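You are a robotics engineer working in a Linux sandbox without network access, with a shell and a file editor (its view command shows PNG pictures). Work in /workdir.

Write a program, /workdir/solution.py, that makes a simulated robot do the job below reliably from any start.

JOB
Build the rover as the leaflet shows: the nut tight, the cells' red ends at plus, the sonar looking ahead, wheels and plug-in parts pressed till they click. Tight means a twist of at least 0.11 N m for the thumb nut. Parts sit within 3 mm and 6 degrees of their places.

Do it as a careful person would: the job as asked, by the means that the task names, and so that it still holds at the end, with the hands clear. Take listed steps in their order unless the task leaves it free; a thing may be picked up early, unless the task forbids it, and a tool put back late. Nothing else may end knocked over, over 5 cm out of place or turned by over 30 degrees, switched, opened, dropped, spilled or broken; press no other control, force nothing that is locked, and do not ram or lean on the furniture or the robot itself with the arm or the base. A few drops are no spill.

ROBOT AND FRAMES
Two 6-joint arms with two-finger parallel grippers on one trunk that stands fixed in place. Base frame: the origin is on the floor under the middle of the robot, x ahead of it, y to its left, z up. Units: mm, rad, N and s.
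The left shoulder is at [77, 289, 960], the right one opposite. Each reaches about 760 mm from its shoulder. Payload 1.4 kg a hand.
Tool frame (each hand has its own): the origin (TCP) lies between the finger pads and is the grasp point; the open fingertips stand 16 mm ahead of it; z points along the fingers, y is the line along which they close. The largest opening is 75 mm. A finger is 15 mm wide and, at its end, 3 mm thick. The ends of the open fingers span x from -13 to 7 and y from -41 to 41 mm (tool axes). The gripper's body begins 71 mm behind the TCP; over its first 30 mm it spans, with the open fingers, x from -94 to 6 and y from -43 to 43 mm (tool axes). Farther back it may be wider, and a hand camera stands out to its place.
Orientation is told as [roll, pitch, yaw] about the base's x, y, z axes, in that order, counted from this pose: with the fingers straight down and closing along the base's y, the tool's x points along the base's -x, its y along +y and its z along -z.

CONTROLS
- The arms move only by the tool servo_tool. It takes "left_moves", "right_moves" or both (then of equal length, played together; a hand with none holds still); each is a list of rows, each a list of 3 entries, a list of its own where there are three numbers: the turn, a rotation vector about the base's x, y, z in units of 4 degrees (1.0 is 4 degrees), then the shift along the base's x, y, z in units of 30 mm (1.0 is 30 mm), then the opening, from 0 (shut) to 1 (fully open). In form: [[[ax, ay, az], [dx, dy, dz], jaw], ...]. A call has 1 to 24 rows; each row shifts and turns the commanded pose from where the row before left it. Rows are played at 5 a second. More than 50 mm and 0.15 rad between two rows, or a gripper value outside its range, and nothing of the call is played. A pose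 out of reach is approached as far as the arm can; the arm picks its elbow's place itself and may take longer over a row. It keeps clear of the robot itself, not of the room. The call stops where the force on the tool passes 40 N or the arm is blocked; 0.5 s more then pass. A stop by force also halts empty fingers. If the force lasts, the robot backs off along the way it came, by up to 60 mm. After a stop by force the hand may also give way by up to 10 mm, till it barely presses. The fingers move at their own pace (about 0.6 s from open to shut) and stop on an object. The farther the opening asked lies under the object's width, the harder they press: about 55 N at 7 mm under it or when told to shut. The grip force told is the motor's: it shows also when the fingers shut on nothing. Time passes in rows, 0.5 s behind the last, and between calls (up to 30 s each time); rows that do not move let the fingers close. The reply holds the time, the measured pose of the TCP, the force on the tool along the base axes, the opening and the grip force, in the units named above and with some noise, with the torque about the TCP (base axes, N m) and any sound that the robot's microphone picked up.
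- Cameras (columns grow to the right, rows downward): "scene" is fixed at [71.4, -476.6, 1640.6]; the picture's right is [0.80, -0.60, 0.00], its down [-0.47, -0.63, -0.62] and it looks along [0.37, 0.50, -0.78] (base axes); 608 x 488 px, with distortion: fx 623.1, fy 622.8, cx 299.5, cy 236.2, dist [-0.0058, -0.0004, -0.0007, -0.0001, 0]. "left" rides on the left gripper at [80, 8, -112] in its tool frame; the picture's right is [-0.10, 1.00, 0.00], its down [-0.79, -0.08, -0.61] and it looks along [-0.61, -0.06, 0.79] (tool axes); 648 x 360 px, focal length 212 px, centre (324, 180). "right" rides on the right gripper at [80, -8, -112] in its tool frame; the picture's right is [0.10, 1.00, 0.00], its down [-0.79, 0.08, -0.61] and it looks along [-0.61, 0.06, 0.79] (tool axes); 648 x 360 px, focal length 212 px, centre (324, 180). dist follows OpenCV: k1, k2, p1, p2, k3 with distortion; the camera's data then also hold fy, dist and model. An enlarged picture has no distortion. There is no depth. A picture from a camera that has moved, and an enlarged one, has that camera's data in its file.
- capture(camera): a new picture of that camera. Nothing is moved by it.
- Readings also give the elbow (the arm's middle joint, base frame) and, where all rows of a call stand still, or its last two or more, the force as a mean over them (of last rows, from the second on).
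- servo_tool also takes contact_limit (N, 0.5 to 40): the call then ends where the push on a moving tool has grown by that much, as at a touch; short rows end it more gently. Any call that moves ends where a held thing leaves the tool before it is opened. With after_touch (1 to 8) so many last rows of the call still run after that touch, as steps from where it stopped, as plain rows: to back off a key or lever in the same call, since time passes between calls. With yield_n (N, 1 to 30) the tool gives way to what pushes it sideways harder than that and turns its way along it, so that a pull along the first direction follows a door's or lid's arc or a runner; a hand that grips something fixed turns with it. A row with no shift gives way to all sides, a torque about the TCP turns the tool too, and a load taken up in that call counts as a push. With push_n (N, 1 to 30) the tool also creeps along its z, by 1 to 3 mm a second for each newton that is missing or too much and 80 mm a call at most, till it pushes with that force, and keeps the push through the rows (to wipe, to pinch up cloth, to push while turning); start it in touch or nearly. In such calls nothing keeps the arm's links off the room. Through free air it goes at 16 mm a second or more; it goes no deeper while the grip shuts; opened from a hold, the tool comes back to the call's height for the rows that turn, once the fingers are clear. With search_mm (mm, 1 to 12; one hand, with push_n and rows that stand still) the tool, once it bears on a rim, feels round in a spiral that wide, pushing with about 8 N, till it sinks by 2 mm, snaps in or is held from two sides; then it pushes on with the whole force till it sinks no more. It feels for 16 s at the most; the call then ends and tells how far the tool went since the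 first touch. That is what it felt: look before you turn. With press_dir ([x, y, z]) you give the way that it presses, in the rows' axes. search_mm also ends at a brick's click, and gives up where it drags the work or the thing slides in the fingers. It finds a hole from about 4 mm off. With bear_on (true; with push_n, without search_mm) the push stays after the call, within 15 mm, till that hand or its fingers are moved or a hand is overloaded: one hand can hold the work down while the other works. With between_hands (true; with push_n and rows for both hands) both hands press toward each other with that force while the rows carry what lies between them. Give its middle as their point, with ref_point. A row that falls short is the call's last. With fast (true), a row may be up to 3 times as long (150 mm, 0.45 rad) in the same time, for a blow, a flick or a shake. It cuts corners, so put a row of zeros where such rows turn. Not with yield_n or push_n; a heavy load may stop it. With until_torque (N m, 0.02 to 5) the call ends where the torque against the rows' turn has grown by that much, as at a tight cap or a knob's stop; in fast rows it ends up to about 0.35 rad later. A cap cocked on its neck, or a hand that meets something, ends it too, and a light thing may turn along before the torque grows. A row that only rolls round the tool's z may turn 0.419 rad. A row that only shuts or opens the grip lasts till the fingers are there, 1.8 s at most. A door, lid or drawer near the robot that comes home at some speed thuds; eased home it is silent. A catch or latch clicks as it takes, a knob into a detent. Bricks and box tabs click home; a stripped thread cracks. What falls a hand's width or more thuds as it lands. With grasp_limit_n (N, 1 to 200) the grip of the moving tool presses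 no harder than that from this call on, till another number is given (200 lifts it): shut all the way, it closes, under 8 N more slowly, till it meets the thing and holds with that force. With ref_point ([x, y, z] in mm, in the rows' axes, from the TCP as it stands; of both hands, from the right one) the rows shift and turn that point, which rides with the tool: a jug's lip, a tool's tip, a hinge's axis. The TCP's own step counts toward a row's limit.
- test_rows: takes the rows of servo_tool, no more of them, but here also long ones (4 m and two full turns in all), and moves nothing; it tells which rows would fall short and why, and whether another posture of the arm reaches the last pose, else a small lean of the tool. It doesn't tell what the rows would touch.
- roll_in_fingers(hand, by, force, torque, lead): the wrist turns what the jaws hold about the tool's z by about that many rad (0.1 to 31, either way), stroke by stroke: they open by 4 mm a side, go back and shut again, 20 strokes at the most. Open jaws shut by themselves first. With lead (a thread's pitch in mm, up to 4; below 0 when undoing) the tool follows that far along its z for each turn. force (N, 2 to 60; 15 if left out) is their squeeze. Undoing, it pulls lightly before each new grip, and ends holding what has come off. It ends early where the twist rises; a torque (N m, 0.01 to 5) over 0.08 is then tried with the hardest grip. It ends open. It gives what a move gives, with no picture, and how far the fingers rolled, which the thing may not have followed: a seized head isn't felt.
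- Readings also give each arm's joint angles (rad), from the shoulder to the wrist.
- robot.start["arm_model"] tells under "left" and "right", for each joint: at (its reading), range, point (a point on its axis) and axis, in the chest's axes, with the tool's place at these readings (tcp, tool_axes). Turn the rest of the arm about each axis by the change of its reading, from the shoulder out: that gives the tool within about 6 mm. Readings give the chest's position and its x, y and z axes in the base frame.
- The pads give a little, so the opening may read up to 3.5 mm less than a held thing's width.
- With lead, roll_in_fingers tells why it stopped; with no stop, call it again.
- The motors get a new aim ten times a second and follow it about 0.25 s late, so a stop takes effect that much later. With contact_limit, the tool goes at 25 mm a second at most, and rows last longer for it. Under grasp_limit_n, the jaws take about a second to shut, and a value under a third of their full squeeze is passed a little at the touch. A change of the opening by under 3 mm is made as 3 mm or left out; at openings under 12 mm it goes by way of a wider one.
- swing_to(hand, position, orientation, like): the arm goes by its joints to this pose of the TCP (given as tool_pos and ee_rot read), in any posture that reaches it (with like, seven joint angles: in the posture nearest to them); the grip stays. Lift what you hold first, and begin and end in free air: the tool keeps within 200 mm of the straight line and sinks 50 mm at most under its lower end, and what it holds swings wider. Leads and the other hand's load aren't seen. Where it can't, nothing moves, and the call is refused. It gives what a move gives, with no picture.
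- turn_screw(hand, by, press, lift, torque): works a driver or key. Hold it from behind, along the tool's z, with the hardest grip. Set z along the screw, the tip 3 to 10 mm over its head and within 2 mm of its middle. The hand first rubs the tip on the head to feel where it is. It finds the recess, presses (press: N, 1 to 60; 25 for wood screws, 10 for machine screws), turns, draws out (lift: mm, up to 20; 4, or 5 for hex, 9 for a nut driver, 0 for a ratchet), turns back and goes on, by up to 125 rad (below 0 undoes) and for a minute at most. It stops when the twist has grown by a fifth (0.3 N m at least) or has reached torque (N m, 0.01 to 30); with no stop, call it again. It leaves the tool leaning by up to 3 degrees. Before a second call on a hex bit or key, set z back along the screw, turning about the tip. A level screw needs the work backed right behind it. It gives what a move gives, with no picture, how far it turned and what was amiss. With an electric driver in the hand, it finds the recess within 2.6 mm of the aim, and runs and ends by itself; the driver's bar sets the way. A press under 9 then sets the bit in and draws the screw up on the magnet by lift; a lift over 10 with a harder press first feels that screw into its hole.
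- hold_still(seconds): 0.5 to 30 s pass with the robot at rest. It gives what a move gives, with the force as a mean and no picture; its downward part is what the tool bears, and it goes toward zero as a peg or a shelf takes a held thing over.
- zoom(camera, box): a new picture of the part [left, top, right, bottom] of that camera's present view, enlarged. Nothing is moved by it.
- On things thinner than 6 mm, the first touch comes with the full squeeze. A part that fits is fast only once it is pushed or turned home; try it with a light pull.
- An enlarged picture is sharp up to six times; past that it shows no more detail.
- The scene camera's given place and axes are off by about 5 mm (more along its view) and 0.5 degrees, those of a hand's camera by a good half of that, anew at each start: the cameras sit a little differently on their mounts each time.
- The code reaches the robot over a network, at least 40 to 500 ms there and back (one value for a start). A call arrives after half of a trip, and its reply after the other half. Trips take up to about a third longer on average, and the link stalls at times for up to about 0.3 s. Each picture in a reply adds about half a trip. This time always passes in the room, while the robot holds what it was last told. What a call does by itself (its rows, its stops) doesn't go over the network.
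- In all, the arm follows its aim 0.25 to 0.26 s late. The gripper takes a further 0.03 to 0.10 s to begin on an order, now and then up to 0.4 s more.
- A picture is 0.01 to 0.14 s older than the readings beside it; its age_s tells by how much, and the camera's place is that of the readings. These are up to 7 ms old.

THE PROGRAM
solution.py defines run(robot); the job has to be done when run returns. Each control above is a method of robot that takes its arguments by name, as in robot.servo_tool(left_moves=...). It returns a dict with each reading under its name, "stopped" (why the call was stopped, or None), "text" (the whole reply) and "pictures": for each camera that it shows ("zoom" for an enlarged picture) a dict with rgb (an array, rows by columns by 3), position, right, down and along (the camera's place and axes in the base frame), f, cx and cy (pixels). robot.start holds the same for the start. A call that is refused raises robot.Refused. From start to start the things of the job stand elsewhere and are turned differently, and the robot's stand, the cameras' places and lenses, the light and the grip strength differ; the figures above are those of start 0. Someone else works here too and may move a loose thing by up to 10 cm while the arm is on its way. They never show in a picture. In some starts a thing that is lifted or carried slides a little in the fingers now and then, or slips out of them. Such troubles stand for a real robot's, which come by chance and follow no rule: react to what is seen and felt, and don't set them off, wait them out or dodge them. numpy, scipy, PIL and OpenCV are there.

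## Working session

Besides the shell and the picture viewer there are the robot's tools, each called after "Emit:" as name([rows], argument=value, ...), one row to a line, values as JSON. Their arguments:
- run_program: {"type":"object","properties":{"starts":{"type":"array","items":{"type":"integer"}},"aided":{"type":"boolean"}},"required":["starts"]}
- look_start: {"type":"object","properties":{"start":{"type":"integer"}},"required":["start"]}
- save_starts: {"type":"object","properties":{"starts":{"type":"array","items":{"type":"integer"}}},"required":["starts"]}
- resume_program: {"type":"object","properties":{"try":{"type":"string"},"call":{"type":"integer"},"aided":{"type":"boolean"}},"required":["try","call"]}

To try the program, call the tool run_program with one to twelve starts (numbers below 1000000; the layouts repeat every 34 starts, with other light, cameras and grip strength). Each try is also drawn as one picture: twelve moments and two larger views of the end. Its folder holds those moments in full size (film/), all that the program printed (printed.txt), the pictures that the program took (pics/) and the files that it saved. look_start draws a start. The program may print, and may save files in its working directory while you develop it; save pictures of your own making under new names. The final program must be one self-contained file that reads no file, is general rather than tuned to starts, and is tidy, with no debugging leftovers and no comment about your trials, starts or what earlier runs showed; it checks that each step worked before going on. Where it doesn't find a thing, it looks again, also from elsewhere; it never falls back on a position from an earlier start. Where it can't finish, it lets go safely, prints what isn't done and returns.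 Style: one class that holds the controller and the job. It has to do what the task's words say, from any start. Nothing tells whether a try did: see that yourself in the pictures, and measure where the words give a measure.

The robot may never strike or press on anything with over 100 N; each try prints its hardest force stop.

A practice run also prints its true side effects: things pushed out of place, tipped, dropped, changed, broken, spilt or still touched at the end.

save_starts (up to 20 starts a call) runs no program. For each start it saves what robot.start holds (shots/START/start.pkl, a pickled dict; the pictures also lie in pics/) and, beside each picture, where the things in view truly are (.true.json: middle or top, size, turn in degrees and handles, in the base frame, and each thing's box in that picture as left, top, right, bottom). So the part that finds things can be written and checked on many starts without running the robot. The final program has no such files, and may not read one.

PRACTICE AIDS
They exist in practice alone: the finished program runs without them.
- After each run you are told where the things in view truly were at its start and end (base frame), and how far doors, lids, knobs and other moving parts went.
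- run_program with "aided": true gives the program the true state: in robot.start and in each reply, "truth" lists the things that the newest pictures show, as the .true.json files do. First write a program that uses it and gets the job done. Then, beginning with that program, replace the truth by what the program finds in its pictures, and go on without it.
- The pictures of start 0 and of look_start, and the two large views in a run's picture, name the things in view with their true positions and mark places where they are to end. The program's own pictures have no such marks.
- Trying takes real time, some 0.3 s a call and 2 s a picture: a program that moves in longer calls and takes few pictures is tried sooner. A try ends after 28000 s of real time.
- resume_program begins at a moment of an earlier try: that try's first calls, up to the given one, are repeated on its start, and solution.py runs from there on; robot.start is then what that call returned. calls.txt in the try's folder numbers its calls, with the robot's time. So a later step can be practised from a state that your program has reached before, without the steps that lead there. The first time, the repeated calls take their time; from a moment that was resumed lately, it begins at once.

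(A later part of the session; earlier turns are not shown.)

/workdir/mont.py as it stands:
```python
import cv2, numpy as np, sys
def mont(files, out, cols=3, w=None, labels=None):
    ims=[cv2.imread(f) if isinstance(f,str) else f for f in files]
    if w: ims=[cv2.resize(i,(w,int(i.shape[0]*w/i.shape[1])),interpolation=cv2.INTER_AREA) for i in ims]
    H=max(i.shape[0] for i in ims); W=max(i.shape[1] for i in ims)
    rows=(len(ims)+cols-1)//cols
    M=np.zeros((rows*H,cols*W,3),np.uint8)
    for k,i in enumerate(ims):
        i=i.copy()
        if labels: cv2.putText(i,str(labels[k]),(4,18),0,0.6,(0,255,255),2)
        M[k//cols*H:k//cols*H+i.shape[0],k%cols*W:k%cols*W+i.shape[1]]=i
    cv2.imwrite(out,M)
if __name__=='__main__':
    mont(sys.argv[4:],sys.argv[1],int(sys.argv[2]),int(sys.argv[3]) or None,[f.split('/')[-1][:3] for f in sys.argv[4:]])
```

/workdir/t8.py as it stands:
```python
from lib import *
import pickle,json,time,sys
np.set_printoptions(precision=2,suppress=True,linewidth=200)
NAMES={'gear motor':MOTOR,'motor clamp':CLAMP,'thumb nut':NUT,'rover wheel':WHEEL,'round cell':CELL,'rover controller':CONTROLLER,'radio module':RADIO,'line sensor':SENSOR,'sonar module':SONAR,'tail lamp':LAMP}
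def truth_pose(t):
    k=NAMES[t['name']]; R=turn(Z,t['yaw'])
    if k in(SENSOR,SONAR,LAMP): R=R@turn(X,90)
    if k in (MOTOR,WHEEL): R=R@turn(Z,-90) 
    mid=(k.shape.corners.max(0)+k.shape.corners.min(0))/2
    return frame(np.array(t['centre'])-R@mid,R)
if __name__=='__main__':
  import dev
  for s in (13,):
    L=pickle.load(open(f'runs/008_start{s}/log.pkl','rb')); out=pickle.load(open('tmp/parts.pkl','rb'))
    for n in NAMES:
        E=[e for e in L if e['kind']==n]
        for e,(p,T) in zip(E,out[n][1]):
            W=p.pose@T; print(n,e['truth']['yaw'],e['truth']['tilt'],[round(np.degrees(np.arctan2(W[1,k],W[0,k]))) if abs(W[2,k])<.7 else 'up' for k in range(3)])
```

```bash
cd /workdir && cat src/f_motion.py src/g_see.py
```

```text
# ---------------------------------------------------------------- the controller and the job

STIFFNESS = np.array([80e3, 80e3, 80e3, 10e3, 10e3, 10e3])
FRICTION = np.array([[-0.004, -0.025, -0.011, -0.008, -0.010, -0.007], [0.004, 0.020, 0.008, 0.008, 0.010, 0.008]])
JERKS = np.array([0.003, 0.003, 0.006, 0.002, 0.0013, 0.002])
JOINT_CHOICES = np.array(list(itertools.product((0, 1), repeat=6))[1:])
WRIST = np.arange(6) > 2
SLACK = np.array([-0.0025, -0.0005, -0.0005, -0.0008, -0.0015, -0.0007])
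SAG = np.array([0, 0.025, 0.025, 0.011, 0.009, 0])
CHASSIS_SLOTS = np.s_[60:64]
FOLDED = np.array([0.0, -0.1, 1.75, 1.25, 0.0, 0.0])
FULL_OPENING = 75.0


class Setback(Exception):
    """A step that did not work and may be tried again."""


class RoverBuilder:
    """Builds the rover with two soft arms, steering by the cameras on the hands."""

    def __init__(self, robot):
        self.robot, self.reading, self.heard = robot, dict(robot.start), ""
        self.arms = [arm_geometry(robot.start, side) for side in ("left", "right")]
        for k, (arm, side) in enumerate(zip(self.arms, ("left", "right"))):
            arm.side, arm.as_read = side, arm_geometry(robot.start, side)
            arm.joint_slots, arm.mount_slots, arm.base_slots = (np.s_[30 * k + a:30 * k + b] for a, b in ((0, 18), (18, 24), (24, 30)))
            arm.aim, arm.opening, arm.load, arm.trend = read_tool(robot.start, side), FULL_OPENING, None, np.zeros(6)
            arm.lens = picture(robot.start["pictures"][side])
            arm.mount, arm.table_tint = inverse(arm.aim) @ arm.lens.pose, None
            arm.home = FOLDED + (np.sign(arm.root[1]) * 0.75, 0, 0, 0, 0, 0)
        # What is learnt on the way: the errors of each arm's joints, camera and base, then where the chassis lies.
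        self.adopt(np.r_[np.tile(np.r_[np.zeros(6), SLACK, SAG, np.zeros(10), -0.013, 0], 2), 500, 0, 740, 0])
        doubts = np.r_[[0.012] * 3, [0.05] * 3, [0.001] * 6, 0.6 * SAG, [3] * 3, [0.005] * 3, [5] * 3, 0.005, 0.007, 0]
        causes = np.diag(np.r_[doubts, doubts, 100, 100, 20, 1])
        # A wrist that is out of true shows less at the fingertips than its lever would have it.
        causes[[24, 54], [3, 33]] = 250 * doubts[3]
        self.doubt = causes @ causes.T
        self.chassis, self.parts, self.random = np.eye(4), [], np.random.default_rng(0)
        self.ground = np.where(MAP_PLACES[..., 0] > 480, 300, 100).astype(np.float32)
        self.bare, self.board = np.zeros((2, *MAP_SHAPE), bool)

    # ------------------------------------------------------------ where the hands are

    def adopt(self, learnt):
        self.learnt = learnt
        for arm in self.arms:
            arm.base = nudged(frame(arm.root), learnt[arm.base_slots]) @ frame(-arm.root)

    def motors(self, arm):
        return arm.zero + arm.signs * np.array(self.reading[arm.side + "_joint angles"])[JOINTS]

    def command(self, arm):
        return solve(arm.as_read, arm.aim)[0]

    def bend(self, arm, angles, trend):
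        return bends(arm, angles, trend) @ self.learnt[arm.joint_slots]

    def joints(self, arm):
        """The true joint angles."""
        motors = self.motors(arm)
        return motors + self.bend(arm, motors, arm.trend)

    def tool(self, arm):
        return links(arm, self.joints(arm))[0]

    def mount(self, arm):
        return nudged(arm.mount, self.learnt[arm.mount_slots])

    def width(self, arm):
        return self.reading[arm.side + "_width"]

    def force(self, arm):
        return np.array(self.reading.get(arm.side + "_mean force", self.reading[arm.side + "_wrist_force"]))

    def table(self):
        return self.learnt[CHASSIS_SLOTS][2]

    def feasible(self, arm, tools):
        """The true joint angles for tool poses, and how many rad they keep from the joints' ends and full stretch."""
        angles = solve(arm, tools)[0]
        motors = angles - self.learnt[arm.joint_slots][:6]
        room = np.minimum(motors - arm.limits[:, 0], arm.limits[:, 1] - motors).min(axis=-1)
        return angles, np.minimum(room, np.minimum(motors[..., 2], angles[..., 2]) - 0.25)

    # ------------------------------------------------------------ moving

    def note(self, reply):
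        self.reading = reply
        self.heard += reply["text"].lower()

    def send(self, commands, still=0):
        """Play equally long lists of joint commands, given as (arm, list) pairs, and then rows that stand still."""
        rows = {}
        for arm, angles in commands:
            allowed = np.clip(np.reshape(angles, (-1, 6)), arm.limits[:, 0] + 0.03, arm.limits[:, 1] - 0.03)
            allowed[:, 2] = np.maximum(allowed[:, 2], 0.15)
            aims = [arm.aim, *links(arm.as_read, allowed)[0]]
            rows[arm.side] = [gap(a, b) for a, b in zip(aims, aims[1:])] + [np.zeros(6)] * still
        steps = np.array(list(rows.values()))
        sizes = np.maximum(np.linalg.norm(steps[..., :3], axis=-1) / 48, np.linalg.norm(steps[..., 3:], axis=-1) / 0.145)
        cuts = np.maximum(1, np.ceil(sizes.max(axis=0))).astype(int)
        steps = np.repeat(steps / cuts[:, None], cuts, axis=1)
        for first in range(0, steps.shape[1], 24):
            moves = {}
            for (arm, _), part in zip(commands, steps[:, first:first + 24]):
                moves[arm.side + "_moves"] = [[(s[3:] / np.radians(4)).tolist(), (s[:3] / 30).tolist(),
                                               arm.opening / FULL_OPENING] for s in part]
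                arm.aim = functools.reduce(nudged, part, arm.aim)
            self.note(self.robot.servo_tool(**moves))
            if self.reading["stopped"]:
                self.halted([arm for arm, _ in commands])

    def halted(self, arms):
        reason = self.reading["stopped"]
        for arm in arms:
            self.free(arm)
        raise Setback(reason)

    def free(self, arm):
        """After a call that leaves the commanded pose unknown: rise into free air and command a known one."""
        for _ in range(4):
            low = read_tool(self.reading, arm.side)[2, 3]
            rise = [[[0, 0, 0], [0, 0, 0.5], arm.opening / FULL_OPENING]] * 4
            self.note(self.robot.servo_tool(**{arm.side + "_moves": rise}))
            if read_tool(self.reading, arm.side)[2, 3] > low + 30:
                break
        self.swing(arm, self.motors(arm))

    def swing(self, arm, motors):
        aim = links(arm.as_read, motors)[0]
        orientation = Rotation.from_matrix(aim[:3, :3] @ DOWN).as_euler("xyz")
        self.note(self.robot.swing_to(hand=arm.side, position=aim[:3, 3].tolist(), orientation=orientation.tolist(),
                                      like=list(self.reading[arm.side + "_joint angles"])))
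        arm.aim = aim

    def eased(self, arm):
        """The command that holds the arm where it is, with no heavy joint about to slip."""
        motors = self.motors(arm)
        return np.clip(self.command(arm), *motors + FRICTION * (2, 0.6, 0.6, 0.8, 2, 2))

    def commands(self, arm, path):
        """Commands that take the joints along a path of true angles, leading each by what its friction needs.

        The first of them only takes up the friction, so that the joints set off together.
        """
        here, command, result = self.joints(arm), self.eased(arm), []
        for angles in path:
            moving = np.abs(angles - here) > 0.0003
            arm.trend = np.where(moving, np.sign(angles - here), arm.trend)
            for at in [angles] if result else [here, angles]:
                lead = np.where(arm.trend > 0, FRICTION[1], FRICTION[0]) - self.bend(arm, at - self.learnt[arm.joint_slots][:6], arm.trend)
                command = np.where(moving, at + lead, command)
                result.append(command)
            here = np.where(moving, angles, here)
        return result

    def straight(self, arm, goal, step):
        """True joint angles along the straight way to a tool pose, at most step mm apart."""
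        start = self.tool(arm)
        way = gap(start, goal)
        n = int(max(np.linalg.norm(way[:3]) / step, np.linalg.norm(way[3:]) / 0.1)) + 1
        return solve(arm, np.array([nudged(start, way * (k + 1) / n) for k in range(n)]))[0]

    def follow(self, arm, path, still=2):
        self.send([(arm, self.commands(arm, path))], still)

    def glide(self, arm, goal, step=12, still=2):
        self.follow(arm, self.straight(arm, goal, step), still)

    def best_step(self, arm, point, miss, weights):
        """The joint step against a miss at a point. The joints move in jerks, so only those that help are used."""
        effects = JOINT_CHOICES[:, None] * (weights @ jacobian(arm, self.joints(arm), point))
        normal = effects.transpose(0, 2, 1) @ effects + 80 * np.eye(6)
        steps = -np.linalg.solve(normal, (weights @ miss @ effects)[..., None])[..., 0]
        left = np.sum((weights @ miss + np.einsum("nij,nj->ni", effects, steps)) ** 2, axis=1)
        return steps[np.argmin(left + np.sum((effects * JERKS) ** 2, axis=(1, 2)) + 80 * np.sum(steps ** 2, axis=1))]

    def trim(self, arm, measure, point, way, mm, along, tries=9):
        """Correct a miss at a point of the tool till it is within mm beside a way and along it.

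        The wrist's joints always take a run-up from the same side, so that their friction is the same each time.
        """
        weights, marks, boost = 32 * np.eye(6), np.full(6, np.nan), np.zeros(6)
        weights[:3, :3] = np.eye(3) - (1 - min(0.6, mm / along)) * np.outer(way, way)
        for _ in range(tries):
            miss = measure()
            if np.linalg.norm(np.cross(miss[:3], way)) < mm and abs(miss[:3] @ way) < along and np.linalg.norm(miss[3:]) < 0.035:
                return True
            before = self.joints(arm)
            step = self.best_step(arm, carry(self.tool(arm), point), miss, weights)
            fine, wrist = np.abs(step).max() < 0.025, WRIST & (np.abs(step) > 0.0004)
            ends = self.commands(arm, [before + step + np.sign(step) * boost])
            rows = np.linspace(*ends, int(np.linalg.norm(miss[:3]) / 4) + 3)
            if fine:
                fresh = self.motors(arm) + step + FRICTION[1]
                marks = np.where(wrist, np.where(np.isnan(marks), fresh, marks + step), marks)
                run_up = np.c_[[1, 1, 0.3, 0.1, 0]] * (FRICTION[0] - FRICTION[1] - 0.004 - np.maximum(step, 0))
                rows = np.where(wrist, marks + run_up, ends[0] + np.c_[[0, 0, 0.4, 0.8, 1]] * (ends[1] - ends[0]))
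                arm.trend = np.where(wrist, 1.0, arm.trend)
            else:
                marks[:] = np.nan
            self.send([(arm, rows)], 1)
            boost = (boost + 0.003) * (~WRIST & (step != 0) & ((self.joints(arm) - before) * step < 0.25 * step ** 2))
        return False

    def settle(self, arm, goal, mm=1.5, along=2.0):
        """Come down to a tool pose by the arm's own readings."""
        if apart(self.tool(arm), goal)[0] > 10:
            self.glide(arm, shifted(goal, 2 * Z), 10)
        self.trim(arm, lambda: gap(goal @ frame(TIP), self.tool(arm) @ frame(TIP)), TIP, -Z, mm, along, 5)

    def dipping(self, arm, point):
        """The way that a point goes when the shoulder alone lowers it, which is the steadiest move of the arm."""
        return unit(jacobian(arm, self.joints(arm), point)[:3, 1])

    def dip(self, arm, mm):
        angles = self.joints(arm)
        step = mm / np.linalg.norm(jacobian(arm, angles, self.tool(arm)[:3, 3])[:3, 1])
        self.follow(arm, angles + np.linspace(0, step, 4)[1:, None] * np.eye(6)[1])

    def grip(self, arm, opening):
        still = 3 if abs(opening - self.width(arm)) < 15 else 5
        arm.opening = float(np.clip(opening, 0, FULL_OPENING))
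        self.send([(arm, [])], still)

    def joint_path(self, arm, corners):
        """Joint angles through the corners, spaced so that each is one row from the last."""
        path = []
        for a, b in zip(corners, corners[1:]):
            tools = links(arm, np.linspace(a, b, 9))[0]
            mm, degrees = np.max([apart(p, q) for p, q in zip(tools, tools[1:])], axis=0) * 8
            path += list(np.linspace(a, b, int(max(mm / 40, degrees / 7.5)) + 2)[1:])

    def travel(self, arm, goal, still=2):
        """Go through free air to true joint angles, drawing the arm up and in as far as the things on the way need."""
        for other in self.arms:
            if other is not arm and np.abs(self.joints(other) - other.home).max() > 0.15:
                self.route(other, other.home, 0)
        self.route(arm, goal, still)

    def route(self, arm, goal, still):
        start, heights = self.joints(arm), grown(self.heights(), 14)
        points = np.vstack(hand_points(max(arm.opening, self.width(arm))))
        if arm.load:
            points = np.vstack([points, carry(arm.load.held, arm.load.kind.shape.corners[::3])])

        def room(path):
            tools, joints, _ = links(arm, path)
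            wrists = joints[:, 3:5] - 60 * Z
            return np.minimum(headroom(heights, tools, points), (wrists[..., 2] - heights[cells_of(wrists)]).min(axis=1))

        def drawn(angles, share):
            return angles + share * (FOLDED - angles) * (0, 1, 1, 1, share, 0)

        enough, best = min(20, room(np.array([start, goal])).min() - 2), None
        for share in (0, 0.1, 0.2, 0.35, 0.5, 0.75, 1):
            path = self.joint_path(arm, [start, drawn(start, share), drawn(goal, share), goal] if share else [start, goal])
            rooms = room(np.vstack([path, (path[1:] + path[:-1]) / 2]))
            mark = min(rooms.min() - enough, np.percentile(rooms, 40) - (20 if len(path) > 4 else enough))
            if best is None or mark > best[0]:
                best = mark, path
            if mark >= 0:
                break
        self.follow(arm, best[1], still)

    def lift(self, arm, mm):
        """Rise straight up, as far toward mm as the arm reaches."""
        tool = self.tool(arm)
        goals = np.array([shifted(tool, h * Z) for h in np.linspace(mm, 0.25 * mm, 4)])
        self.glide(arm, goals[np.argmax(self.feasible(arm, goals)[1] > -0.05)], 10, 0)

    def pushing(self, arm, angles, point, force):
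        """What to add to the commands for the hand to push with a force at a point."""
        return force @ jacobian(arm, angles, point)[:3] / STIFFNESS

    def heights(self, without=None):
        """A map of how high things stand."""
        heights = self.ground + np.float32(self.table())
        stamp(heights, CHASSIS, self.chassis)
        for part in self.parts:
            if part is not without and not any(arm.load is part for arm in self.arms):
                stamp(heights, part.kind.shape, self.pose_of(part))
        return heights

    def pose_of(self, part):
        return part.pose if part.seat is None else self.chassis @ part.seat

    # ------------------------------------------------------------ looking

    def photo(self, arm, point, span):
        """An enlarged picture that shows about span mm round a point."""
        camera = self.tool(arm) @ self.mount(arm)
        local = carry(inverse(camera), point)
        half = arm.lens.size / 2 / np.clip(arm.lens.size[1] * local[2] / (arm.lens.f * span), 1, 6)
        middle = np.clip(pixels(arm.lens, local), half, arm.lens.size - half)
        return self.snap(arm, np.r_[middle - half, middle + half])

    def snap(self, arm, box):
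        reply = self.robot.zoom(camera=arm.side, box=[int(round(side)) for side in box])
        self.reading = {**self.reading, **reply}
        pic = picture(reply["pictures"]["zoom"])
        pic.arm, pic.motors, pic.trend = arm, self.motors(arm), arm.trend
        pic.fingers = finger_shape(round(self.width(arm) + (1.5 if arm.load else 0), 1))
        self.place_camera(pic)
        return pic

    def place_camera(self, pic):
        pic.joints = pic.motors + self.bend(pic.arm, pic.motors, pic.trend)
        pic.tool = links(pic.arm, pic.joints)[0]
        pic.pose = pic.tool @ self.mount(pic.arm)

    def scenery(self, pic, without=None):
        """All known things but one, with their poses in the camera's axes."""
        things = [(pic.fingers, pic.tool)] + ([] if without is CHASSIS else [(CHASSIS, self.chassis)])
        for part in self.parts:
            if part is not without:
                holder = next((arm for arm in self.arms if arm.load is part), None)
                things.append((part.kind.shape, self.tool(holder) @ part.held if holder else self.pose_of(part)))
        return [(body, inverse(pic.pose) @ pose) for body, pose in things]

    def match(self, pic, body, pose, others, mm, degrees, axes=np.eye(3), seek=0.0, turns=(0,)):
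        """Fit a shape that is guessed to within so many mm and degrees.

        It is first sought up to seek mm off in the picture, with each of the turns about the vertical.
        """
        start = guess = inverse(pic.pose) @ pose
        if seek:
            tries = [slide(pic, body, inverse(pic.pose) @ nudged(pose, np.r_[0, 0, 0, np.radians(by) * Z]), others, seek,
                           max(0.7, seek / 35)) for by in turns]
            start = max(tries, key=lambda tried: tried[1])[0]
        reaches = (5, 3, 3, 2, 1.2, 0.7, 0.5, 0.4)[0 if len(turns) > 1 else 2:]
        result = fit(pic, body, start, others, guess, spread(mm, degrees, pic.pose[:3, :3].T @ axes), reaches)
        result.local, result.pose = result.pose, pic.pose @ result.pose
        return result

    def update(self, residual, noise):
        """Kalman step on what is learnt; residual() gives what a measurement misses by, and the slopes of that."""
        prior = self.learnt.copy()
        for _ in range(4):
            miss, slopes_ = residual()
            miss, total = miss + slopes_ @ (self.learnt - prior), slopes_ @ self.doubt @ slopes_.T + noise
            gain = np.linalg.solve(total, slopes_ @ self.doubt).T
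            self.adopt(prior + gain @ miss)
        if miss @ np.linalg.solve(total, miss) > 45:
            self.adopt(prior)
            return False
        self.doubt -= gain @ total @ gain.T
        return True

    def learn_mount(self, arm):
        """Find where the camera sits on the hand from the outline of the fingers."""
        for _ in range(2):
            pic = self.photo(arm, carry(self.tool(arm), (0, 0, -12)), 85)
            seen = self.match(pic, pic.fingers, pic.tool, [], 4, 0.4, seek=9)
            if seen.score > 0.55:
                break
        else:
            return False
        mount = inverse(seen.local)
        lever = swayed(mount[:3, :3], mount[:3, 3])
        noise = lever @ np.linalg.inv(seen.weight + spread(10, 2)) @ lever.T + np.linalg.inv(spread(0.2, 0.05))
        return self.update(lambda: (gap(self.mount(arm), mount), np.eye(len(self.learnt))[arm.mount_slots]), noise)

    def resting_chassis(self):
        *place, heading = self.learnt[CHASSIS_SLOTS]
        return frame(place, turn(Z, np.degrees(heading)))

    def loosen_chassis(self, mm, degrees):
        self.doubt[[60, 61, 63], [60, 61, 63]] += np.array([mm, mm, np.radians(degrees)]) ** 2

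    def learn_from_chassis(self, pic, seen):
        """The chassis lies flat on the table, so each sight of it tells how the arm's readings err."""
        arm = pic.arm

        def residual():
            self.place_camera(pic)
            pose, slopes_ = pic.pose @ seen.local, np.zeros((6, len(self.learnt)))
            slopes_[:, arm.joint_slots] = jacobian(arm, pic.joints, pose[:3, 3]) @ bends(arm, pic.motors, pic.trend)
            slopes_[:, arm.mount_slots] = swayed(pic.tool[:3, :3], pose[:3, 3] - pic.pose[:3, 3])
            slopes_[:, arm.base_slots] = swayed(np.eye(3), pose[:3, 3] - carry(arm.base, arm.root))
            slopes_[:, CHASSIS_SLOTS] = -np.eye(6)[:, [0, 1, 2, 5]]
            return gap(pose, self.resting_chassis()), slopes_

        both, wobble = np.kron(np.eye(2), pic.pose[:3, :3]), 0.0012 * jacobian(arm, pic.joints, seen.pose[:3, 3])
        noise = both @ np.linalg.inv(seen.weight / 2 + spread(50, 20)) @ both.T + wobble @ wobble.T
        noise += np.linalg.inv(spread(0.2, 0.05))
        if not self.update(residual, noise):
            self.loosen_chassis(100, 60)
            self.update(residual, noise)
        self.place_camera(pic)
        self.chassis = pic.pose @ seen.local

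    def see_chassis(self, pic, mm=3.0, degrees=1.0):
        others = self.scenery(pic, CHASSIS)
        seen = self.match(pic, CHASSIS, self.chassis, others, mm, degrees, seek=2.5 * mm,
                          turns=3 * np.arange(-(degrees // 2), degrees // 2 + 1))
        if seen.score > 0.6 and seen.count > 150:
            self.learn_from_chassis(pic, seen)
            return True
        return False

    def viewpoints(self, arm, target, near, far, count=4000):
        """Joint angles and camera poses, drawn at random, from which a point is seen clear of the fingers."""
        draw = self.random.uniform
        axes = Rotation.from_euler("ZYX", draw((-180, -50, -20), (180, 50, 20), (count, 3)), degrees=True).as_matrix() @ DOWN
        mount = self.mount(arm)
        sight = np.einsum("nij,nj->ni", axes @ mount[:3, :3], unit(draw((-0.3, -0.55, 1), (0.3, -0.3, 1), (count, 3))))
        tools = np.tile(np.eye(4), (count, 1, 1))
        tools[:, :3, :3], tools[:, :3, 3] = axes, target - sight * draw(near, far, (count, 1)) - axes @ mount[:3, 3]
        angles, room = self.feasible(arm, tools)
        good = (room > 0.2) & (sight[:, 2] < -0.3) & (tools[:, 0, 3] > 200) & (np.abs(angles[:, 0]) < 1.15)
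        good[good] = headroom(grown(self.heights(), 20), tools[good], np.vstack(hand_points(FULL_OPENING))) > 30
        return angles[good], tools[good] @ mount

    def calibrate(self, arm, views=6):
        """Look at the chassis in postures that differ in every joint."""
        taken, seen = [], 0
        for _ in range(views + 4):
            angles, cameras = self.viewpoints(arm, self.chassis[:3, 3], 220, 420)
            steep = unit(cameras[:, :3, 3] - self.chassis[:3, 3])[:, 2] > 0.55
            novelty = np.min([np.linalg.norm((angles - old) * (1, 1.5, 1, 1.5, 1.5, 0.6), axis=1) for old in taken]
                             or [-np.linalg.norm(angles - FOLDED, axis=1)], axis=0)
            taken.append(angles[np.argmax(np.minimum(novelty, 1.2) + 9 * steep - 0.2 * np.abs(angles - self.joints(arm)).max(axis=1))])
            self.travel(arm, taken[-1], 3)
            rough = np.sqrt(self.doubt[arm.joint_slots, arm.joint_slots][3, 3]) * 400 + 3
            pic = self.photo(arm, self.chassis[:3, 3], 260)
            if self.see_chassis(pic, rough, rough / 4):
                seen += 1
                self.learn_tint(pic)
            if seen == views:
                break
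        return seen >= 3
```

```bash
cd /workdir && cat src/g_survey.py src/h_plan.py src/i_handle.py
```

```text
    # ------------------------------------------------------------ finding things

    def overlook(self, arm, ahead, aside):
        """Go to a high pose from which the table is seen round a place."""
        side = np.sign(arm.root[1])
        tilt = np.clip((ahead - 360) / 6, 5, 35)
        place = (270 + 2 * tilt, side * np.clip(side * aside, 20, 460), self.table() + 335)
        self.travel(arm, solve(arm, frame(place, turn(Y, -tilt) @ DOWN))[0], 3)

    def spot_chassis(self, arm):
        """Look for the yellow deck in all that a hand's camera sees."""
        pic = self.snap(arm, np.r_[0, 0, arm.lens.size])
        red, yellow, _ = np.moveaxis(tints(pic), -1, 0)
        for points, area in blobs(pic, (yellow > 0.85) & (red > 0.05) & (red < 0.5), self.table() + DECK, 16)[:3]:
            if area < 2500 or not 200 < np.median(points[:, 0]) < 800:
                continue
            middle, (first, second), degrees = cv2.minAreaRect(points[:, :2].astype(np.float32))
            close = self.photo(arm, np.r_[middle, self.table()], 300)
            for heading in degrees + 90 * (first > second) + np.array([0, 180]):
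                self.chassis = frame(np.r_[middle, self.table()], turn(Z, heading))
                self.learnt[CHASSIS_SLOTS][[0, 1, 3]] = *middle, np.radians(heading)
                self.loosen_chassis(60, 20)
                if self.see_chassis(close, 25, 9):
                    return True
        return False

    def find_chassis(self):
        for ahead, aside in ((480, 100), (480, -100), (400, 250), (400, -250), (560, 200), (560, -200)):
            arm = self.arms[aside < 0]
            self.overlook(arm, ahead, aside)
            if self.spot_chassis(arm):
                return
        raise Setback("the chassis is nowhere to be seen")

    def learn_tint(self, pic):
        """The table's colour in this camera, from beside the chassis."""
        uv = self.random.uniform(0, 1, (20000, 2)) * pic.size
        beyond = (np.abs(carry(inverse(self.chassis), on_plane(pic, uv, self.table()))[:, :2]) - (50, 122)).max(axis=1)
        u, v = uv[(beyond > 10) & (beyond < 70)].astype(int).T
        samples = tints(pic)[v, u]
        pic.arm.table_tint = commonest_tint(samples, np.median(samples, axis=0))

    def size_up(self, pic, kind, place, ups):
        """The best fit of a kind of part that rests near a place with one of the axes up."""
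        others, tries = self.scenery(pic), []
        for up in ups:
            ways = len(variants(kind, lying(kind, up, place, 0)))
            for heading in np.arange(0, 360 / ways, 15):
                pose = lying(kind, up, place, heading)
                tries.append((*slide(pic, kind.shape, inverse(pic.pose) @ pose, others, 0.4 * kind.size.max() + 6, 1.0), pose))
        fits = []
        for local, _, pose in sorted(tries, key=lambda tried: -tried[1])[:4]:
            pose[:3, 3] = on_plane(pic, pixels(pic, local[:3, 3]), pose[2, 3])
            fits.append(self.match(pic, kind.shape, pose, others, (10, 10, 2.5), (0.7, 0.7, 12)))
        return max(fits, key=lambda seen: seen.score)

    def clues(self, pic, kind):
        """Places on the table, not taken by known things, that show about as much of a kind's colour as it has."""
        places, plain = [], painted(pic, "table") | painted(pic, "wood")
        areas = np.prod(kind.size) / kind.size
        ring = np.array([turn(Z, a)[0] for a in range(0, 360, 15)]) * (0.6 * kind.size.max() + 8)
        for points, area in blobs(pic, painted(pic, kind.paint), self.table() + np.median(kind.size) / 2, 3):
            place = points.mean(axis=0)
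            local = carry(inverse(pic.pose), np.vstack([place, place + ring]))
            uv = pixels(pic, local[1:])
            u, v = uv[within(pic, uv, 0)].astype(int).T
            if (0.15 * areas.min() < area < 1.3 * np.linalg.norm(areas) and 200 < place[0] < 800 and local[0, 2] < 650
                    and np.linalg.norm(local[0]) < 650 and plain[v, u].sum() > 5
                    and np.isinf(cast(self.scenery(pic), np.zeros(3), unit(local[:1]))[0][0])):
                places.append(np.r_[place[:2], self.table() + 2])
        return places

    def missing(self):
        return [kind for kind in SEARCH_ORDER if sum(part.kind is kind for part in self.parts) < len(kind.seats)]

    def gather(self, pic, any_way):
        """Take a closer look at whatever in a picture could be a missing part."""
        for kind in self.missing():
            for place in self.clues(pic, kind):
                if kind not in self.missing() or any(np.linalg.norm(self.pose_of(part)[:2, 3] - place[:2]) < 12 for part in self.parts):
                    continue
                close = self.photo(pic.arm, place + 8 * Z, 70 + kind.size.max())
                for ups in (kind.rests[:1], kind.rests[1:])[:1 + any_way]:
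                    seen = self.size_up(close, kind, place, ups)
                    self.tell("clue", kind, close, seen)
                    if seen.score > 0.6:
                        self.parts.append(SimpleNamespace(kind=kind, pose=tidied(kind, seen.pose), seat=None))
                        break

    def scan(self, arm, any_way=False):
        """Note the bare table, and find missing parts, in what a hand's camera sees beyond its fingers."""
        width, height = arm.lens.size
        for left in (0, 0.45 * width):
            pic = self.snap(arm, (left, 0, left + 0.55 * width, 0.55 * height))
            local = carry(inverse(pic.pose) @ frame(self.table() * Z), MAP_PLACES)
            uv = pixels(pic, local)
            shown = within(pic, uv, 1) & (local[..., 2] > 50) & (np.linalg.norm(local, axis=-1) < 800)
            u, v = uv[shown].astype(int).T
            for paint, known in (("table", self.bare), ("wood", self.board)):
                known[shown] |= cv2.morphologyEx(painted(pic, paint).astype(np.uint8), cv2.MORPH_OPEN, np.ones((5, 5)))[v, u] > 0
            self.gather(pic, any_way)

    def chart(self):
        """Guess how high all else stands: the wider a patch that is not seen to be flat, the higher."""
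        known = np.zeros(MAP_SHAPE, np.float32)
        for body, pose in [(CHASSIS, self.chassis)] + [(part.kind.shape, part.pose) for part in self.parts]:
            stamp(known, body, pose)
        known = grown(known, 12) > 0
        labels = cv2.connectedComponents((self.bare | known).astype(np.uint8))[1]
        self.bare = (self.bare | known) & (labels == labels[cells_of(self.chassis[:3, 3])])
        behind = np.maximum.accumulate(self.bare, axis=0) | (MAP_PLACES[..., 0] > 500)
        board = self.board & behind & (grown(self.board.astype(np.uint8), 20) > 0)
        board = cv2.morphologyEx(board.astype(np.uint8), cv2.MORPH_OPEN, np.ones((4, 4))) > 0
        width = cv2.distanceTransform((behind & ~self.bare & ~board).astype(np.uint8), cv2.DIST_L2, 3) * CELL_MM
        board = cv2.morphologyEx(board.astype(np.uint8), cv2.MORPH_CLOSE, np.ones((25, 25))) > 0
        cone = np.minimum(3.5 * np.maximum(width - 3, 0), np.where(MAP_PLACES[..., 0] > 480, 300, 100))
        self.ground = np.maximum(cone, 6.0 * board).astype(np.float32)
        self.bare &= ~board

    def survey(self):
        ahead, aside = self.chassis[:2, 3]
        for arm in self.arms[::-1]:
            for farther, wider in ((60, 90), (-70, 270)):
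                self.overlook(arm, ahead + farther, aside + wider * np.sign(arm.root[1]))
                self.scan(arm)
        self.chart()

    # ------------------------------------------------------------ planning

    def obstacles(self, without):
        heights = self.heights(without)
        return SimpleNamespace(close=grown(heights, 2), near=grown(heights, 6), wide=grown(heights, 14))

    def costs(self, arm, tools, opening, obstacles):
        """How awkward each tool pose is to come down to; endless where it is out of reach or meets something."""
        angles, room = self.feasible(arm, tools)
        above = tools.copy()
        above[:, 2, 3] += 30
        room = np.minimum(room, self.feasible(arm, above)[1] + 0.1)
        good = np.flatnonzero((room > 0.1) & (np.abs(angles[:, 0]) < 1.3) & (tools[:, 0, 3] > 180))
        ends, rest = hand_points(opening)
        good = good[headroom(obstacles.close, tools[good], ends) > 1]
        good = good[headroom(obstacles.near, tools[good], rest) > 4]
        wrists = links(arm, angles[good])[1][:, 3:5] - 60 * Z
        good = good[(wrists[..., 2] > obstacles.wide[cells_of(wrists)]).all(axis=1)]
        tight = ((headroom(obstacles.near, tools[good], ends) < 1) * 0.5
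                 + np.clip(1 - headroom(obstacles.wide, tools[good], rest) / 15, 0, 1))
        costs = np.full(len(tools), np.inf)
        costs[good] = tight + 4 * np.maximum(0, 0.4 - room[good]) + 0.1 * np.abs(angles[good, 5])
        return costs

    def free_spots(self, part, obstacles, count=16):
        """Places on bare table, well apart, where a part can be put down between two grips."""
        bare = self.bare & (obstacles.close < self.table() + 1)
        room = cv2.distanceTransform(bare.astype(np.uint8), cv2.DIST_L2, 3) * CELL_MM
        places = MAP_PLACES[..., :2]
        reach = np.min([np.linalg.norm(places - arm.root[:2], axis=-1) for arm in self.arms], axis=0)
        merit = (np.minimum(room, 70) - 0.5 * np.maximum(0, np.abs(reach - 360) - 80)
                 - 0.1 * np.linalg.norm(places - self.chassis[:2, 3], axis=-1))
        merit[room < np.linalg.norm(part.kind.shape.corners, axis=1).max() + 14] = -np.inf
        spots = []
        while len(spots) < count and np.isfinite(merit.max()):
            best = np.unravel_index(merit.argmax(), MAP_SHAPE)
            spots.append((np.r_[places[best], self.table()], (70 - merit[best]) / 60))
            merit[np.linalg.norm(places - places[best], axis=-1) < 45] = -np.inf
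        return spots

    def best_moves(self, kind, starts, goals, goal_costs, seating, obstacles, arms):
        """For each start pose, the cheapest way to take the part and bring it to one of the goal poses."""
        takes, puts = (np.array([variants(kind, pose) for pose in poses]) for poses in (starts, goals))
        if not seating:
            puts = puts[:, :1]
        goal_costs, puts = np.repeat(goal_costs, puts.shape[1]), puts.reshape(-1, 4, 4)
        totals, moves = np.full(len(starts), np.inf), [None] * len(starts)
        for hold, arm in itertools.product(holds(kind, upward(starts[0]), upward(goals[0]), seating), arms):
            tools = takes @ hold.pose
            take = self.costs(arm, tools.reshape(-1, 4, 4), hold.width + 8, obstacles).reshape(takes.shape[:2])
            if np.isinf(take.min()):
                continue
            put = self.costs(arm, puts @ hold.pose, hold.width + 6, obstacles) + goal_costs
            tilting = (hold.tilts[0] / 45) ** 2 + (hold.tilts[1] / (14 if seating else 45)) ** 2
            cost = take.min(axis=1) + put.min() + tilting + hold.width / 100
            for k in np.flatnonzero(cost < totals):
                totals[k], moves[k] = cost[k], SimpleNamespace(
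                    arm=arm, hold=hold, start=takes[k, take[k].argmin()], goal=puts[put.argmin()], seating=seating,
                    chassis=self.chassis)
        return totals, moves

    def plan(self, part, seats):
        """The first move of the shortest series that brings a part to a seat, putting it down on the way if need be."""
        kind, obstacles = part.kind, self.obstacles(part)
        spots = functools.lru_cache(None)(lambda: self.free_spots(part, obstacles))

        def onward(starts, stops):
            goals, costs = staged(stops) if stops else (np.array([self.chassis @ seat for seat in seats]), np.zeros(len(seats)))
            if not len(goals) or (not stops and upward(starts[0])[2] != 1):
                return np.full(len(starts), np.inf), [None] * len(starts)
            return self.best_moves(kind, starts, goals, costs, not stops, obstacles, self.arms)

        @functools.lru_cache(None)
        def staged(stops):
            up = kind.rests[stops[0]]
            turns = len(variants(kind, lying(kind, up, np.zeros(3), 0)))
            headings = np.arange(0, 360, 20)
            poses = np.array([lying(kind, up, spot, heading) for spot, _ in spots() for heading in headings])
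            if not len(poses):
                return poses, np.zeros(0)
            distinct = max(1, len(headings) // turns) if len(headings) % turns == 0 or turns > len(headings) else len(headings)
            costs = onward(poses.reshape(len(spots()), -1, 4, 4)[:, :distinct].reshape(-1, 4, 4), stops[1:])[0]
            costs = np.tile(costs.reshape(-1, distinct), len(headings) // distinct) + [[cost] for _, cost in spots()]
            return poses[np.isfinite(costs.ravel())], costs[np.isfinite(costs)]

        upright = next(k for k, rest in enumerate(kind.rests) if rest[2] == 1)
        best = np.inf, None
        for length in range(4):
            for stops in itertools.product(range(len(kind.rests)), repeat=length):
                ups = [upward(part.pose), *(kind.rests[k] for k in stops)]
                if (not stops or stops[-1] == upright) and all(a @ b >= 0 for a, b in zip(ups, ups[1:])):
                    (cost,), (move,) = onward(part.pose[None], stops)
                    if cost + 3 * length < best[0]:
                        best = cost + 3 * length, move
            if best[0] < 3 * length + 5:
                break
        return best[1]

    # ------------------------------------------------------------ taking and putting

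    def see_part(self, pic, part, mm, degrees):
        """Look for a part that lies within so many mm and degrees of where it was last seen."""
        seen = self.match(pic, part.kind.shape, part.pose, self.scenery(pic, part), (mm, mm, 1.2), (0.7, 0.7, degrees),
                          seek=2.5 * mm, turns=10 * np.arange(-(degrees // 8), degrees // 8 + 1))
        self.tell("part", part, pic, seen)
        if seen.score > 0.5:
            part.pose = seen.pose
        return seen.score > 0.5

    def see_load(self, pic):
        """Find how the part sits between the fingers."""
        part = pic.arm.load
        for mm, degrees in ((1.0, 2), (5, 12)):
            seen = self.match(pic, part.kind.shape, pic.tool @ part.taken, self.scenery(pic, part), (mm, 0.4, mm),
                              (1, degrees, 1), pic.tool[:3, :3], seek=2 * mm)
            self.tell("load", part, pic, seen)
            if seen.score > 0.5:
                part.held = inverse(pic.tool) @ seen.pose
                part.taken = part.taken if mm == 1 else part.held
                return True
        return False

    def take(self, part, move):
        arm, hold, kind = move.arm, move.hold, part.kind
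        part.pose, arm.opening = move.start, min(FULL_OPENING, hold.width + 12)

        def above(mm):
            return shifted(part.pose @ hold.pose, mm * Z)

        self.travel(arm, solve(arm, above(30))[0], 3)
        if not self.see_part(self.photo(arm, part.pose[:3, 3], 90), part, 4, 8):
            raise Setback(f"the {part.kind.name} is not where it was")
        self.settle(arm, above(kind.depth + 4 + (kind.shape.corners @ upward(part.pose)).max()), 2.5, 6)
        self.settle(arm, above(0))
        if self.see_part(self.photo(arm, part.pose[:3, 3], 70), part, 1.5, 2):
            self.settle(arm, above(0))
        held = inverse(self.tool(arm)) @ part.pose
        across = held[:3, :3] @ hold.pose[:3, 1]
        part.taken = part.held = nudged(held, np.r_[-held[1, 3] * Y, np.cross(across, Y)])
        self.grip(arm, 0)
        self.tell("grip", part, hold.width, self.width(arm), gap(inverse(hold.pose), part.held))
        if not -4.5 < self.width(arm) - hold.width < 1.5:
            self.let_go(arm, hold.width + 12)
            raise Setback(f"the fingers missed the {part.kind.name}")
        arm.load, part.width = part, self.width(arm)
        self.lift(arm, 40)

    def let_go(self, arm, opening):
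        self.grip(arm, opening)
        arm.load = None
        self.lift(arm, 45)

    def check_load(self, arm):
        if self.width(arm) < arm.load.width - 4:
            part, arm.load = arm.load, None
            raise Setback(f"the {part.kind.name} slipped out of the fingers")

    def put_down(self, part, move):
        arm = move.arm
        self.travel(arm, solve(arm, shifted(move.goal @ inverse(part.held), 25 * Z))[0], 3)
        self.check_load(arm)
        self.see_load(self.photo(arm, carry(self.tool(arm), part.held[:3, 3]), 70))
        goal = move.goal @ inverse(part.held)
        self.settle(arm, shifted(goal, 4 * Z), 3, 3)
        self.glide(arm, shifted(goal, -3 * Z), 2)
        self.relax(arm)
        part.pose = move.goal
        self.let_go(arm, move.hold.width + 10)
        self.see_part(self.photo(arm, part.pose[:3, 3], 80), part, 3, 8)

    def sight_load(self, arm, seat):
        """By how much the load misses a pose in the chassis's frame."""
        self.check_load(arm)
        pic = self.photo(arm, carry(self.chassis, seat[:3, 3]), 110)
        self.see_load(pic)
        if not self.see_chassis(pic):
            raise Setback("the chassis is not where it was")
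        miss = gap(seat, inverse(self.chassis) @ self.tool(arm) @ arm.load.held)
        self.tell("miss", arm.load, miss)
        return miss

    def line_up(self, arm, seat, way, mm, along):
        """Hold the load at a pose in the chassis's frame, by sight."""
        def measure():
            return np.kron(np.eye(2), self.chassis[:3, :3]) @ self.sight_load(arm, seat)

        return self.trim(arm, measure, arm.load.held[:3, 3], way, mm, along)

    def enter(self, arm, seat):
        """Lower the load into the mouth of its seat. Where it lands beside that, draw back and aim anew."""
        part, aside = arm.load, np.zeros(3)
        mouth = shifted(seat, part.kind.travel * Z)
        self.sight_load(arm, mouth)
        for _ in range(8):
            way = self.dipping(arm, carry(self.chassis, mouth[:3, 3]))
            start = shifted(mouth, aside - 4 * way @ self.chassis[:3, :3])
            self.glide(arm, shifted(self.chassis @ start @ inverse(part.held), 3 * Z), 6, 1)
            self.line_up(arm, start, way, 0.6, 2.2)
            self.dip(arm, 10)
            miss = self.sight_load(arm, mouth)[:3]
            self.tell("force", self.force(arm))
            if miss[2] < -1.2:
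                return
            aside = (0.5 * aside - 0.3 * np.clip(miss, -2, 2) + self.random.normal(0, 0.4, 3)) * (1, 1, 0)
            self.glide(arm, shifted(self.tool(arm), 8 * Z), 4, 0)
        raise Setback(f"the {part.kind.name} does not go in")

    def press(self, arm, point, way, most):
        """Push at a point with a growing force, till there is a click."""
        self.heard = ""
        command, angles = self.command(arm), self.joints(arm)
        for force in np.arange(4, most + 0.1, 4):
            self.send([(arm, [command + self.pushing(arm, angles, point, way * f) for f in (force - 2, force)])], 2)
            self.tell("press", force, self.sight_load(arm, arm.load.goal), self.force(arm), self.heard.split("clock")[-1])
            if "click" in self.heard:
                break
        self.relax(arm)
        return "click" in self.heard

    def relax(self, arm):
        """Take the push off a hand, leaving it where it is."""
        self.send([(arm, np.linspace(self.command(arm), self.motors(arm), 5)[1:])], 1)

    def seat(self, part, move):
        arm, kind = move.arm, part.kind
        seat = inverse(move.chassis) @ move.goal
        self.travel(arm, solve(arm, self.chassis @ shifted(seat, (kind.travel + 18) * Z) @ inverse(part.held))[0], 3)
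        self.enter(arm, seat)
        home, part.goal = self.chassis @ seat, seat
        self.glide(arm, shifted(home @ inverse(part.held), -Z), 3, 0)
        clicked = self.press(arm, home[:3, 3], -Z, kind.push)
        part.seat = seat
        self.let_go(arm, move.hold.width + 8)
        self.loosen_chassis(1, 0.5)
        return clicked

    def tell(self, *args):
        pass
```

```bash
cd /workdir && cat devbot.py solution.py ed.py build.py
```

```text
from lib import *
import pickle,time
np.set_printoptions(precision=2,suppress=True,linewidth=200)
def slim(pic):
    d=dict(vars(pic)); d['rgb']=pic.rgb.astype(np.uint8); d['arm']=pic.arm.side; d.pop('slopes',0); d['fingers']=None; return d
import re,traceback,cv2
from t8 import NAMES,truth_pose
def short(text):
    return ' '.join(l for l in text.split('\n') if not re.match(r'\s*(clock|left_|right_|chest|left joints|right joints|:)',l))[:200]
class Dev(RoverBuilder):
    verbose=True; save=True; n=0; quiet=('load',)
    def tell(self,what,*a):
        if not self.verbose or what in self.quiet: return
        c='%6.1f %s'%(self.reading['clock'],what); F=lambda g:np.r_[g[:3],np.degrees(g[3:])].round(1)
        if what in('part','load'):
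            part,pic,seen=a; ref=part.pose if what=='part' else pic.tool@part.taken
            g=gap(ref,seen.pose)
            if what=='load': g=np.kron(np.eye(2),pic.tool[:3,:3].T)@g
            print(c,part.kind.name,'%.2f'%seen.score,seen.count,F(g))
            if self.save:
                import dev; self.n+=1; cv2.imwrite('v%03d_%s.jpg'%(self.n,what),dev.draw(pic,[(part.kind.shape,seen.local)]+self.scenery(pic,part),1))
        elif what=='clue':
            kind,pic,seen=a; import dev; self.n+=1; cv2.imwrite('v%03d_%s_%.2f.jpg'%(self.n,kind.name.replace(' ','_'),seen.score),dev.draw(pic,[(kind.shape,seen.local)],1))
            self.__dict__.setdefault('cl',[]).append('%s %.2f'%(kind.name[-5:],seen.score))
        elif what=='grip': print(c,a[1],a[2],F(a[3]))
        elif what=='miss': print(c,F(a[1]))
        elif what=='press': print(c,a[0],a[2],short(a[3]))
        else: print(c,*a)
def all_truth(s):
    import json,glob
    T={}
    for f in glob.glob('/workdir/shots/%d/pics/*.true.json'%(s%34)):
        d=json.load(open(f)); d=d if isinstance(d,list) else d.get('things',d)
        for t in d: T[t['name'],tuple(np.round(t['centre']))]=t
    return list(T.values())
def from_truth(b,truth):
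    ch=[t for t in truth if t['name']=='rover chassis'][0]
    b.learnt[60:]=*ch['centre'][:2],740,np.radians(ch['yaw']); b.chassis=b.resting_chassis()
    b.parts=[SimpleNamespace(kind=NAMES[t['name']],pose=truth_pose(t),seat=None) for t in truth if t['name'] in NAMES]
    for p in b.parts: p.pose=tidied(p.kind,p.pose)
    b.ground[:]=0; b.bare[:]=False
    xs=np.array([p.pose[:2,3] for p in b.parts]); lo,hi=cells_of(xs.min(0)-15),cells_of(xs.max(0)+15); b.bare[lo[0]:hi[0],lo[1]:hi[1]]=True
    g=np.full(MAP_SHAPE,-999,np.float32)
    for t in truth:
        T=frame((*t['centre'][:2],0),turn(Z,t.get('yaw',0)))
        if t['name']=='wheel rest': stamp(g,shape([(block((150,130,20)),'wood')]),T)
    lf=[t for t in truth if t['name']=='leaflet']
    T=frame((*lf[0]['centre'][:2],0),turn(Z,lf[0]['yaw'])) if lf else frame((ch['centre'][0]+230,ch['centre'][1],0),turn(Z,-90))
    for k in range(12): stamp(g,shape([(block((390,10,2*min(275,30*k+30)),(0,-45+9*k,0)),'wood')]),T)
    b.ground=np.maximum(b.ground,g)
def guarded(f):
    def run(robot):
        try: f(robot)
        except Exception: print(''.join(traceback.format_exc().split('\n  File')[-3:])[-900:])
    return run
import glob,os
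class Counting:
    def __init__(s,robot,n=0): s.r=robot; s.n=n; s.start=robot.start; s.Refused=robot.Refused
    def __getattr__(s,k):
        f=getattr(s.r,k)
        def g(**kw): s.n+=1; return f(**kw)
        return g
FIXED={k.name:k for k in LEAFLET_ORDER}; FIXED['chassis']=CHASSIS
def checkpoint(b,label=''):
    class P(pickle.Pickler):
        def persistent_id(s,o): return next((n for n,k in FIXED.items() if k is o),None)
    d={k:v for k,v in vars(b).items() if k not in('robot','reading')}
    with open('ck_%d_%.1f.pkl'%(b.robot.n,b.reading['clock']),'wb') as f: P(f).dump(d)
    print('CK',b.robot.n,label)
def builder(robot,cls,runs=None):
    """a fresh builder, or one restored from the checkpoint that matches a resumed moment"""
    if robot.start['clock']<1: return cls(Counting(robot)),True
    class U(pickle.Unpickler):
        def persistent_load(s,n): return FIXED[n]
    fs=sorted(glob.glob('/workdir/runs/%s/ck_*.pkl'%(runs or '*_'+os.getcwd().split('_')[-1])))
    f=min(fs[::-1],key=lambda f:abs(float(f.split('_')[-1][:-4])-robot.start['clock']))
    b=cls.__new__(cls); vars(b).update(U(open(f,'rb')).load()); b.robot=Counting(robot,int(f.split('_')[-2])); b.reading=dict(robot.start); print('from',f,robot.start['clock']); return b,False
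def start_no(): return int(re.search(r'start(\d+)',os.getcwd()).group(1))
def aided_setup(b):
    from_truth(b,all_truth(start_no()))
    for arm in b.arms: b.swing(arm,b.motors(arm))
    for arm in b.arms:
        b.travel(arm,solve(arm,frame((300,np.sign(arm.root[1])*170,1030),turn(Y,-10)@DOWN))[0],3)
        assert b.learn_mount(arm) and b.calibrate(arm)
    checkpoint(b,'calibrated')
def fit_part(b,p):
    for _ in range(4):
        seats=[s for s in p.kind.seats if not any(q.seat is not None and q.kind is p.kind and apart(q.seat,s)[0]<5 for q in b.parts)]
        m=b.plan(p,seats); print('PLAN',p.kind.name,m and (m.arm.side,m.seating,np.round(m.hold.tilts),m.hold.width))
        b.take(p,m)
        if m.seating: r=b.seat(p,m); checkpoint(b,p.kind.name); return r
        b.put_down(p,m)

def show_map(b,name='map.png'):
    h=b.heights()-b.table(); im=cv2.applyColorMap((np.sqrt(np.clip(h,0,300)/300)*255).astype(np.uint8),cv2.COLORMAP_JET); im[b.bare&(h<1)]=(120,170,120); cv2.imwrite(name,im[::-1,::-1])
def setup(b):
    for arm in b.arms: b.swing(arm,b.motors(arm))
    b.find_chassis()
    for arm in b.arms:
        b.overlook(arm,420,b.chassis[1,3]+np.sign(arm.root[1])*200)
        assert b.learn_mount(arm) and b.calibrate(arm)
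    b.survey(); show_map(b); T=all_truth(start_no())
    err=[min(np.linalg.norm(truth_pose(t)[:2,3]-p.pose[:2,3]) for t in T if NAMES.get(t['name']) is p.kind) for p in b.parts]
    print('missing',[k.name for k in b.missing()],'worst %.0f'%max(err),'|',', '.join(b.cl))
    checkpoint(b,'surveyed')
import sys; sys.path.insert(0,'/workdir')
from devbot import *
@guarded
def run(robot):
    b,fresh=builder(robot,Dev)
    if fresh: setup(b)
def sub(f,*pairs):
    f='/workdir/src/'+f; s=open(f).read()
    for a,b in zip(pairs[::2],pairs[1::2]):
        assert s.count(a)>=1,(f,a)
        s=s.replace(a,b)
    open(f,'w').write(s)
def func(f,name,new):
    """replace a function or method by new text"""
    import re
    f='/workdir/src/'+f; s=open(f).read()
    m=re.search(r'^( *)(@.*\n *)?def %s\('%name,s,re.M); ind=len(m.group(1))
    e=re.compile(r'^ {0,%d}[^ \n]'%ind,re.M).search(s,s.index('\n',m.end())+1)
    end=e.start() if e else len(s); tail=s[m.start():end]; tail=tail[len(tail.rstrip('\n')):]
    open(f,'w').write(s[:m.start()]+(new.strip('\n')+tail if new.strip() else '')+s[end:])
import glob
open('/workdir/lib.py','w').write(''.join(open(f).read() for f in sorted(glob.glob('/workdir/src/*.py'))))
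```

```bash
cd /workdir/runs/024_start26 && python3 ../../mont.py /tmp/m.png 2 648 v011*.jpg v013*.jpg v019*.jpg v018*.jpg
```

```text
(no output)
```

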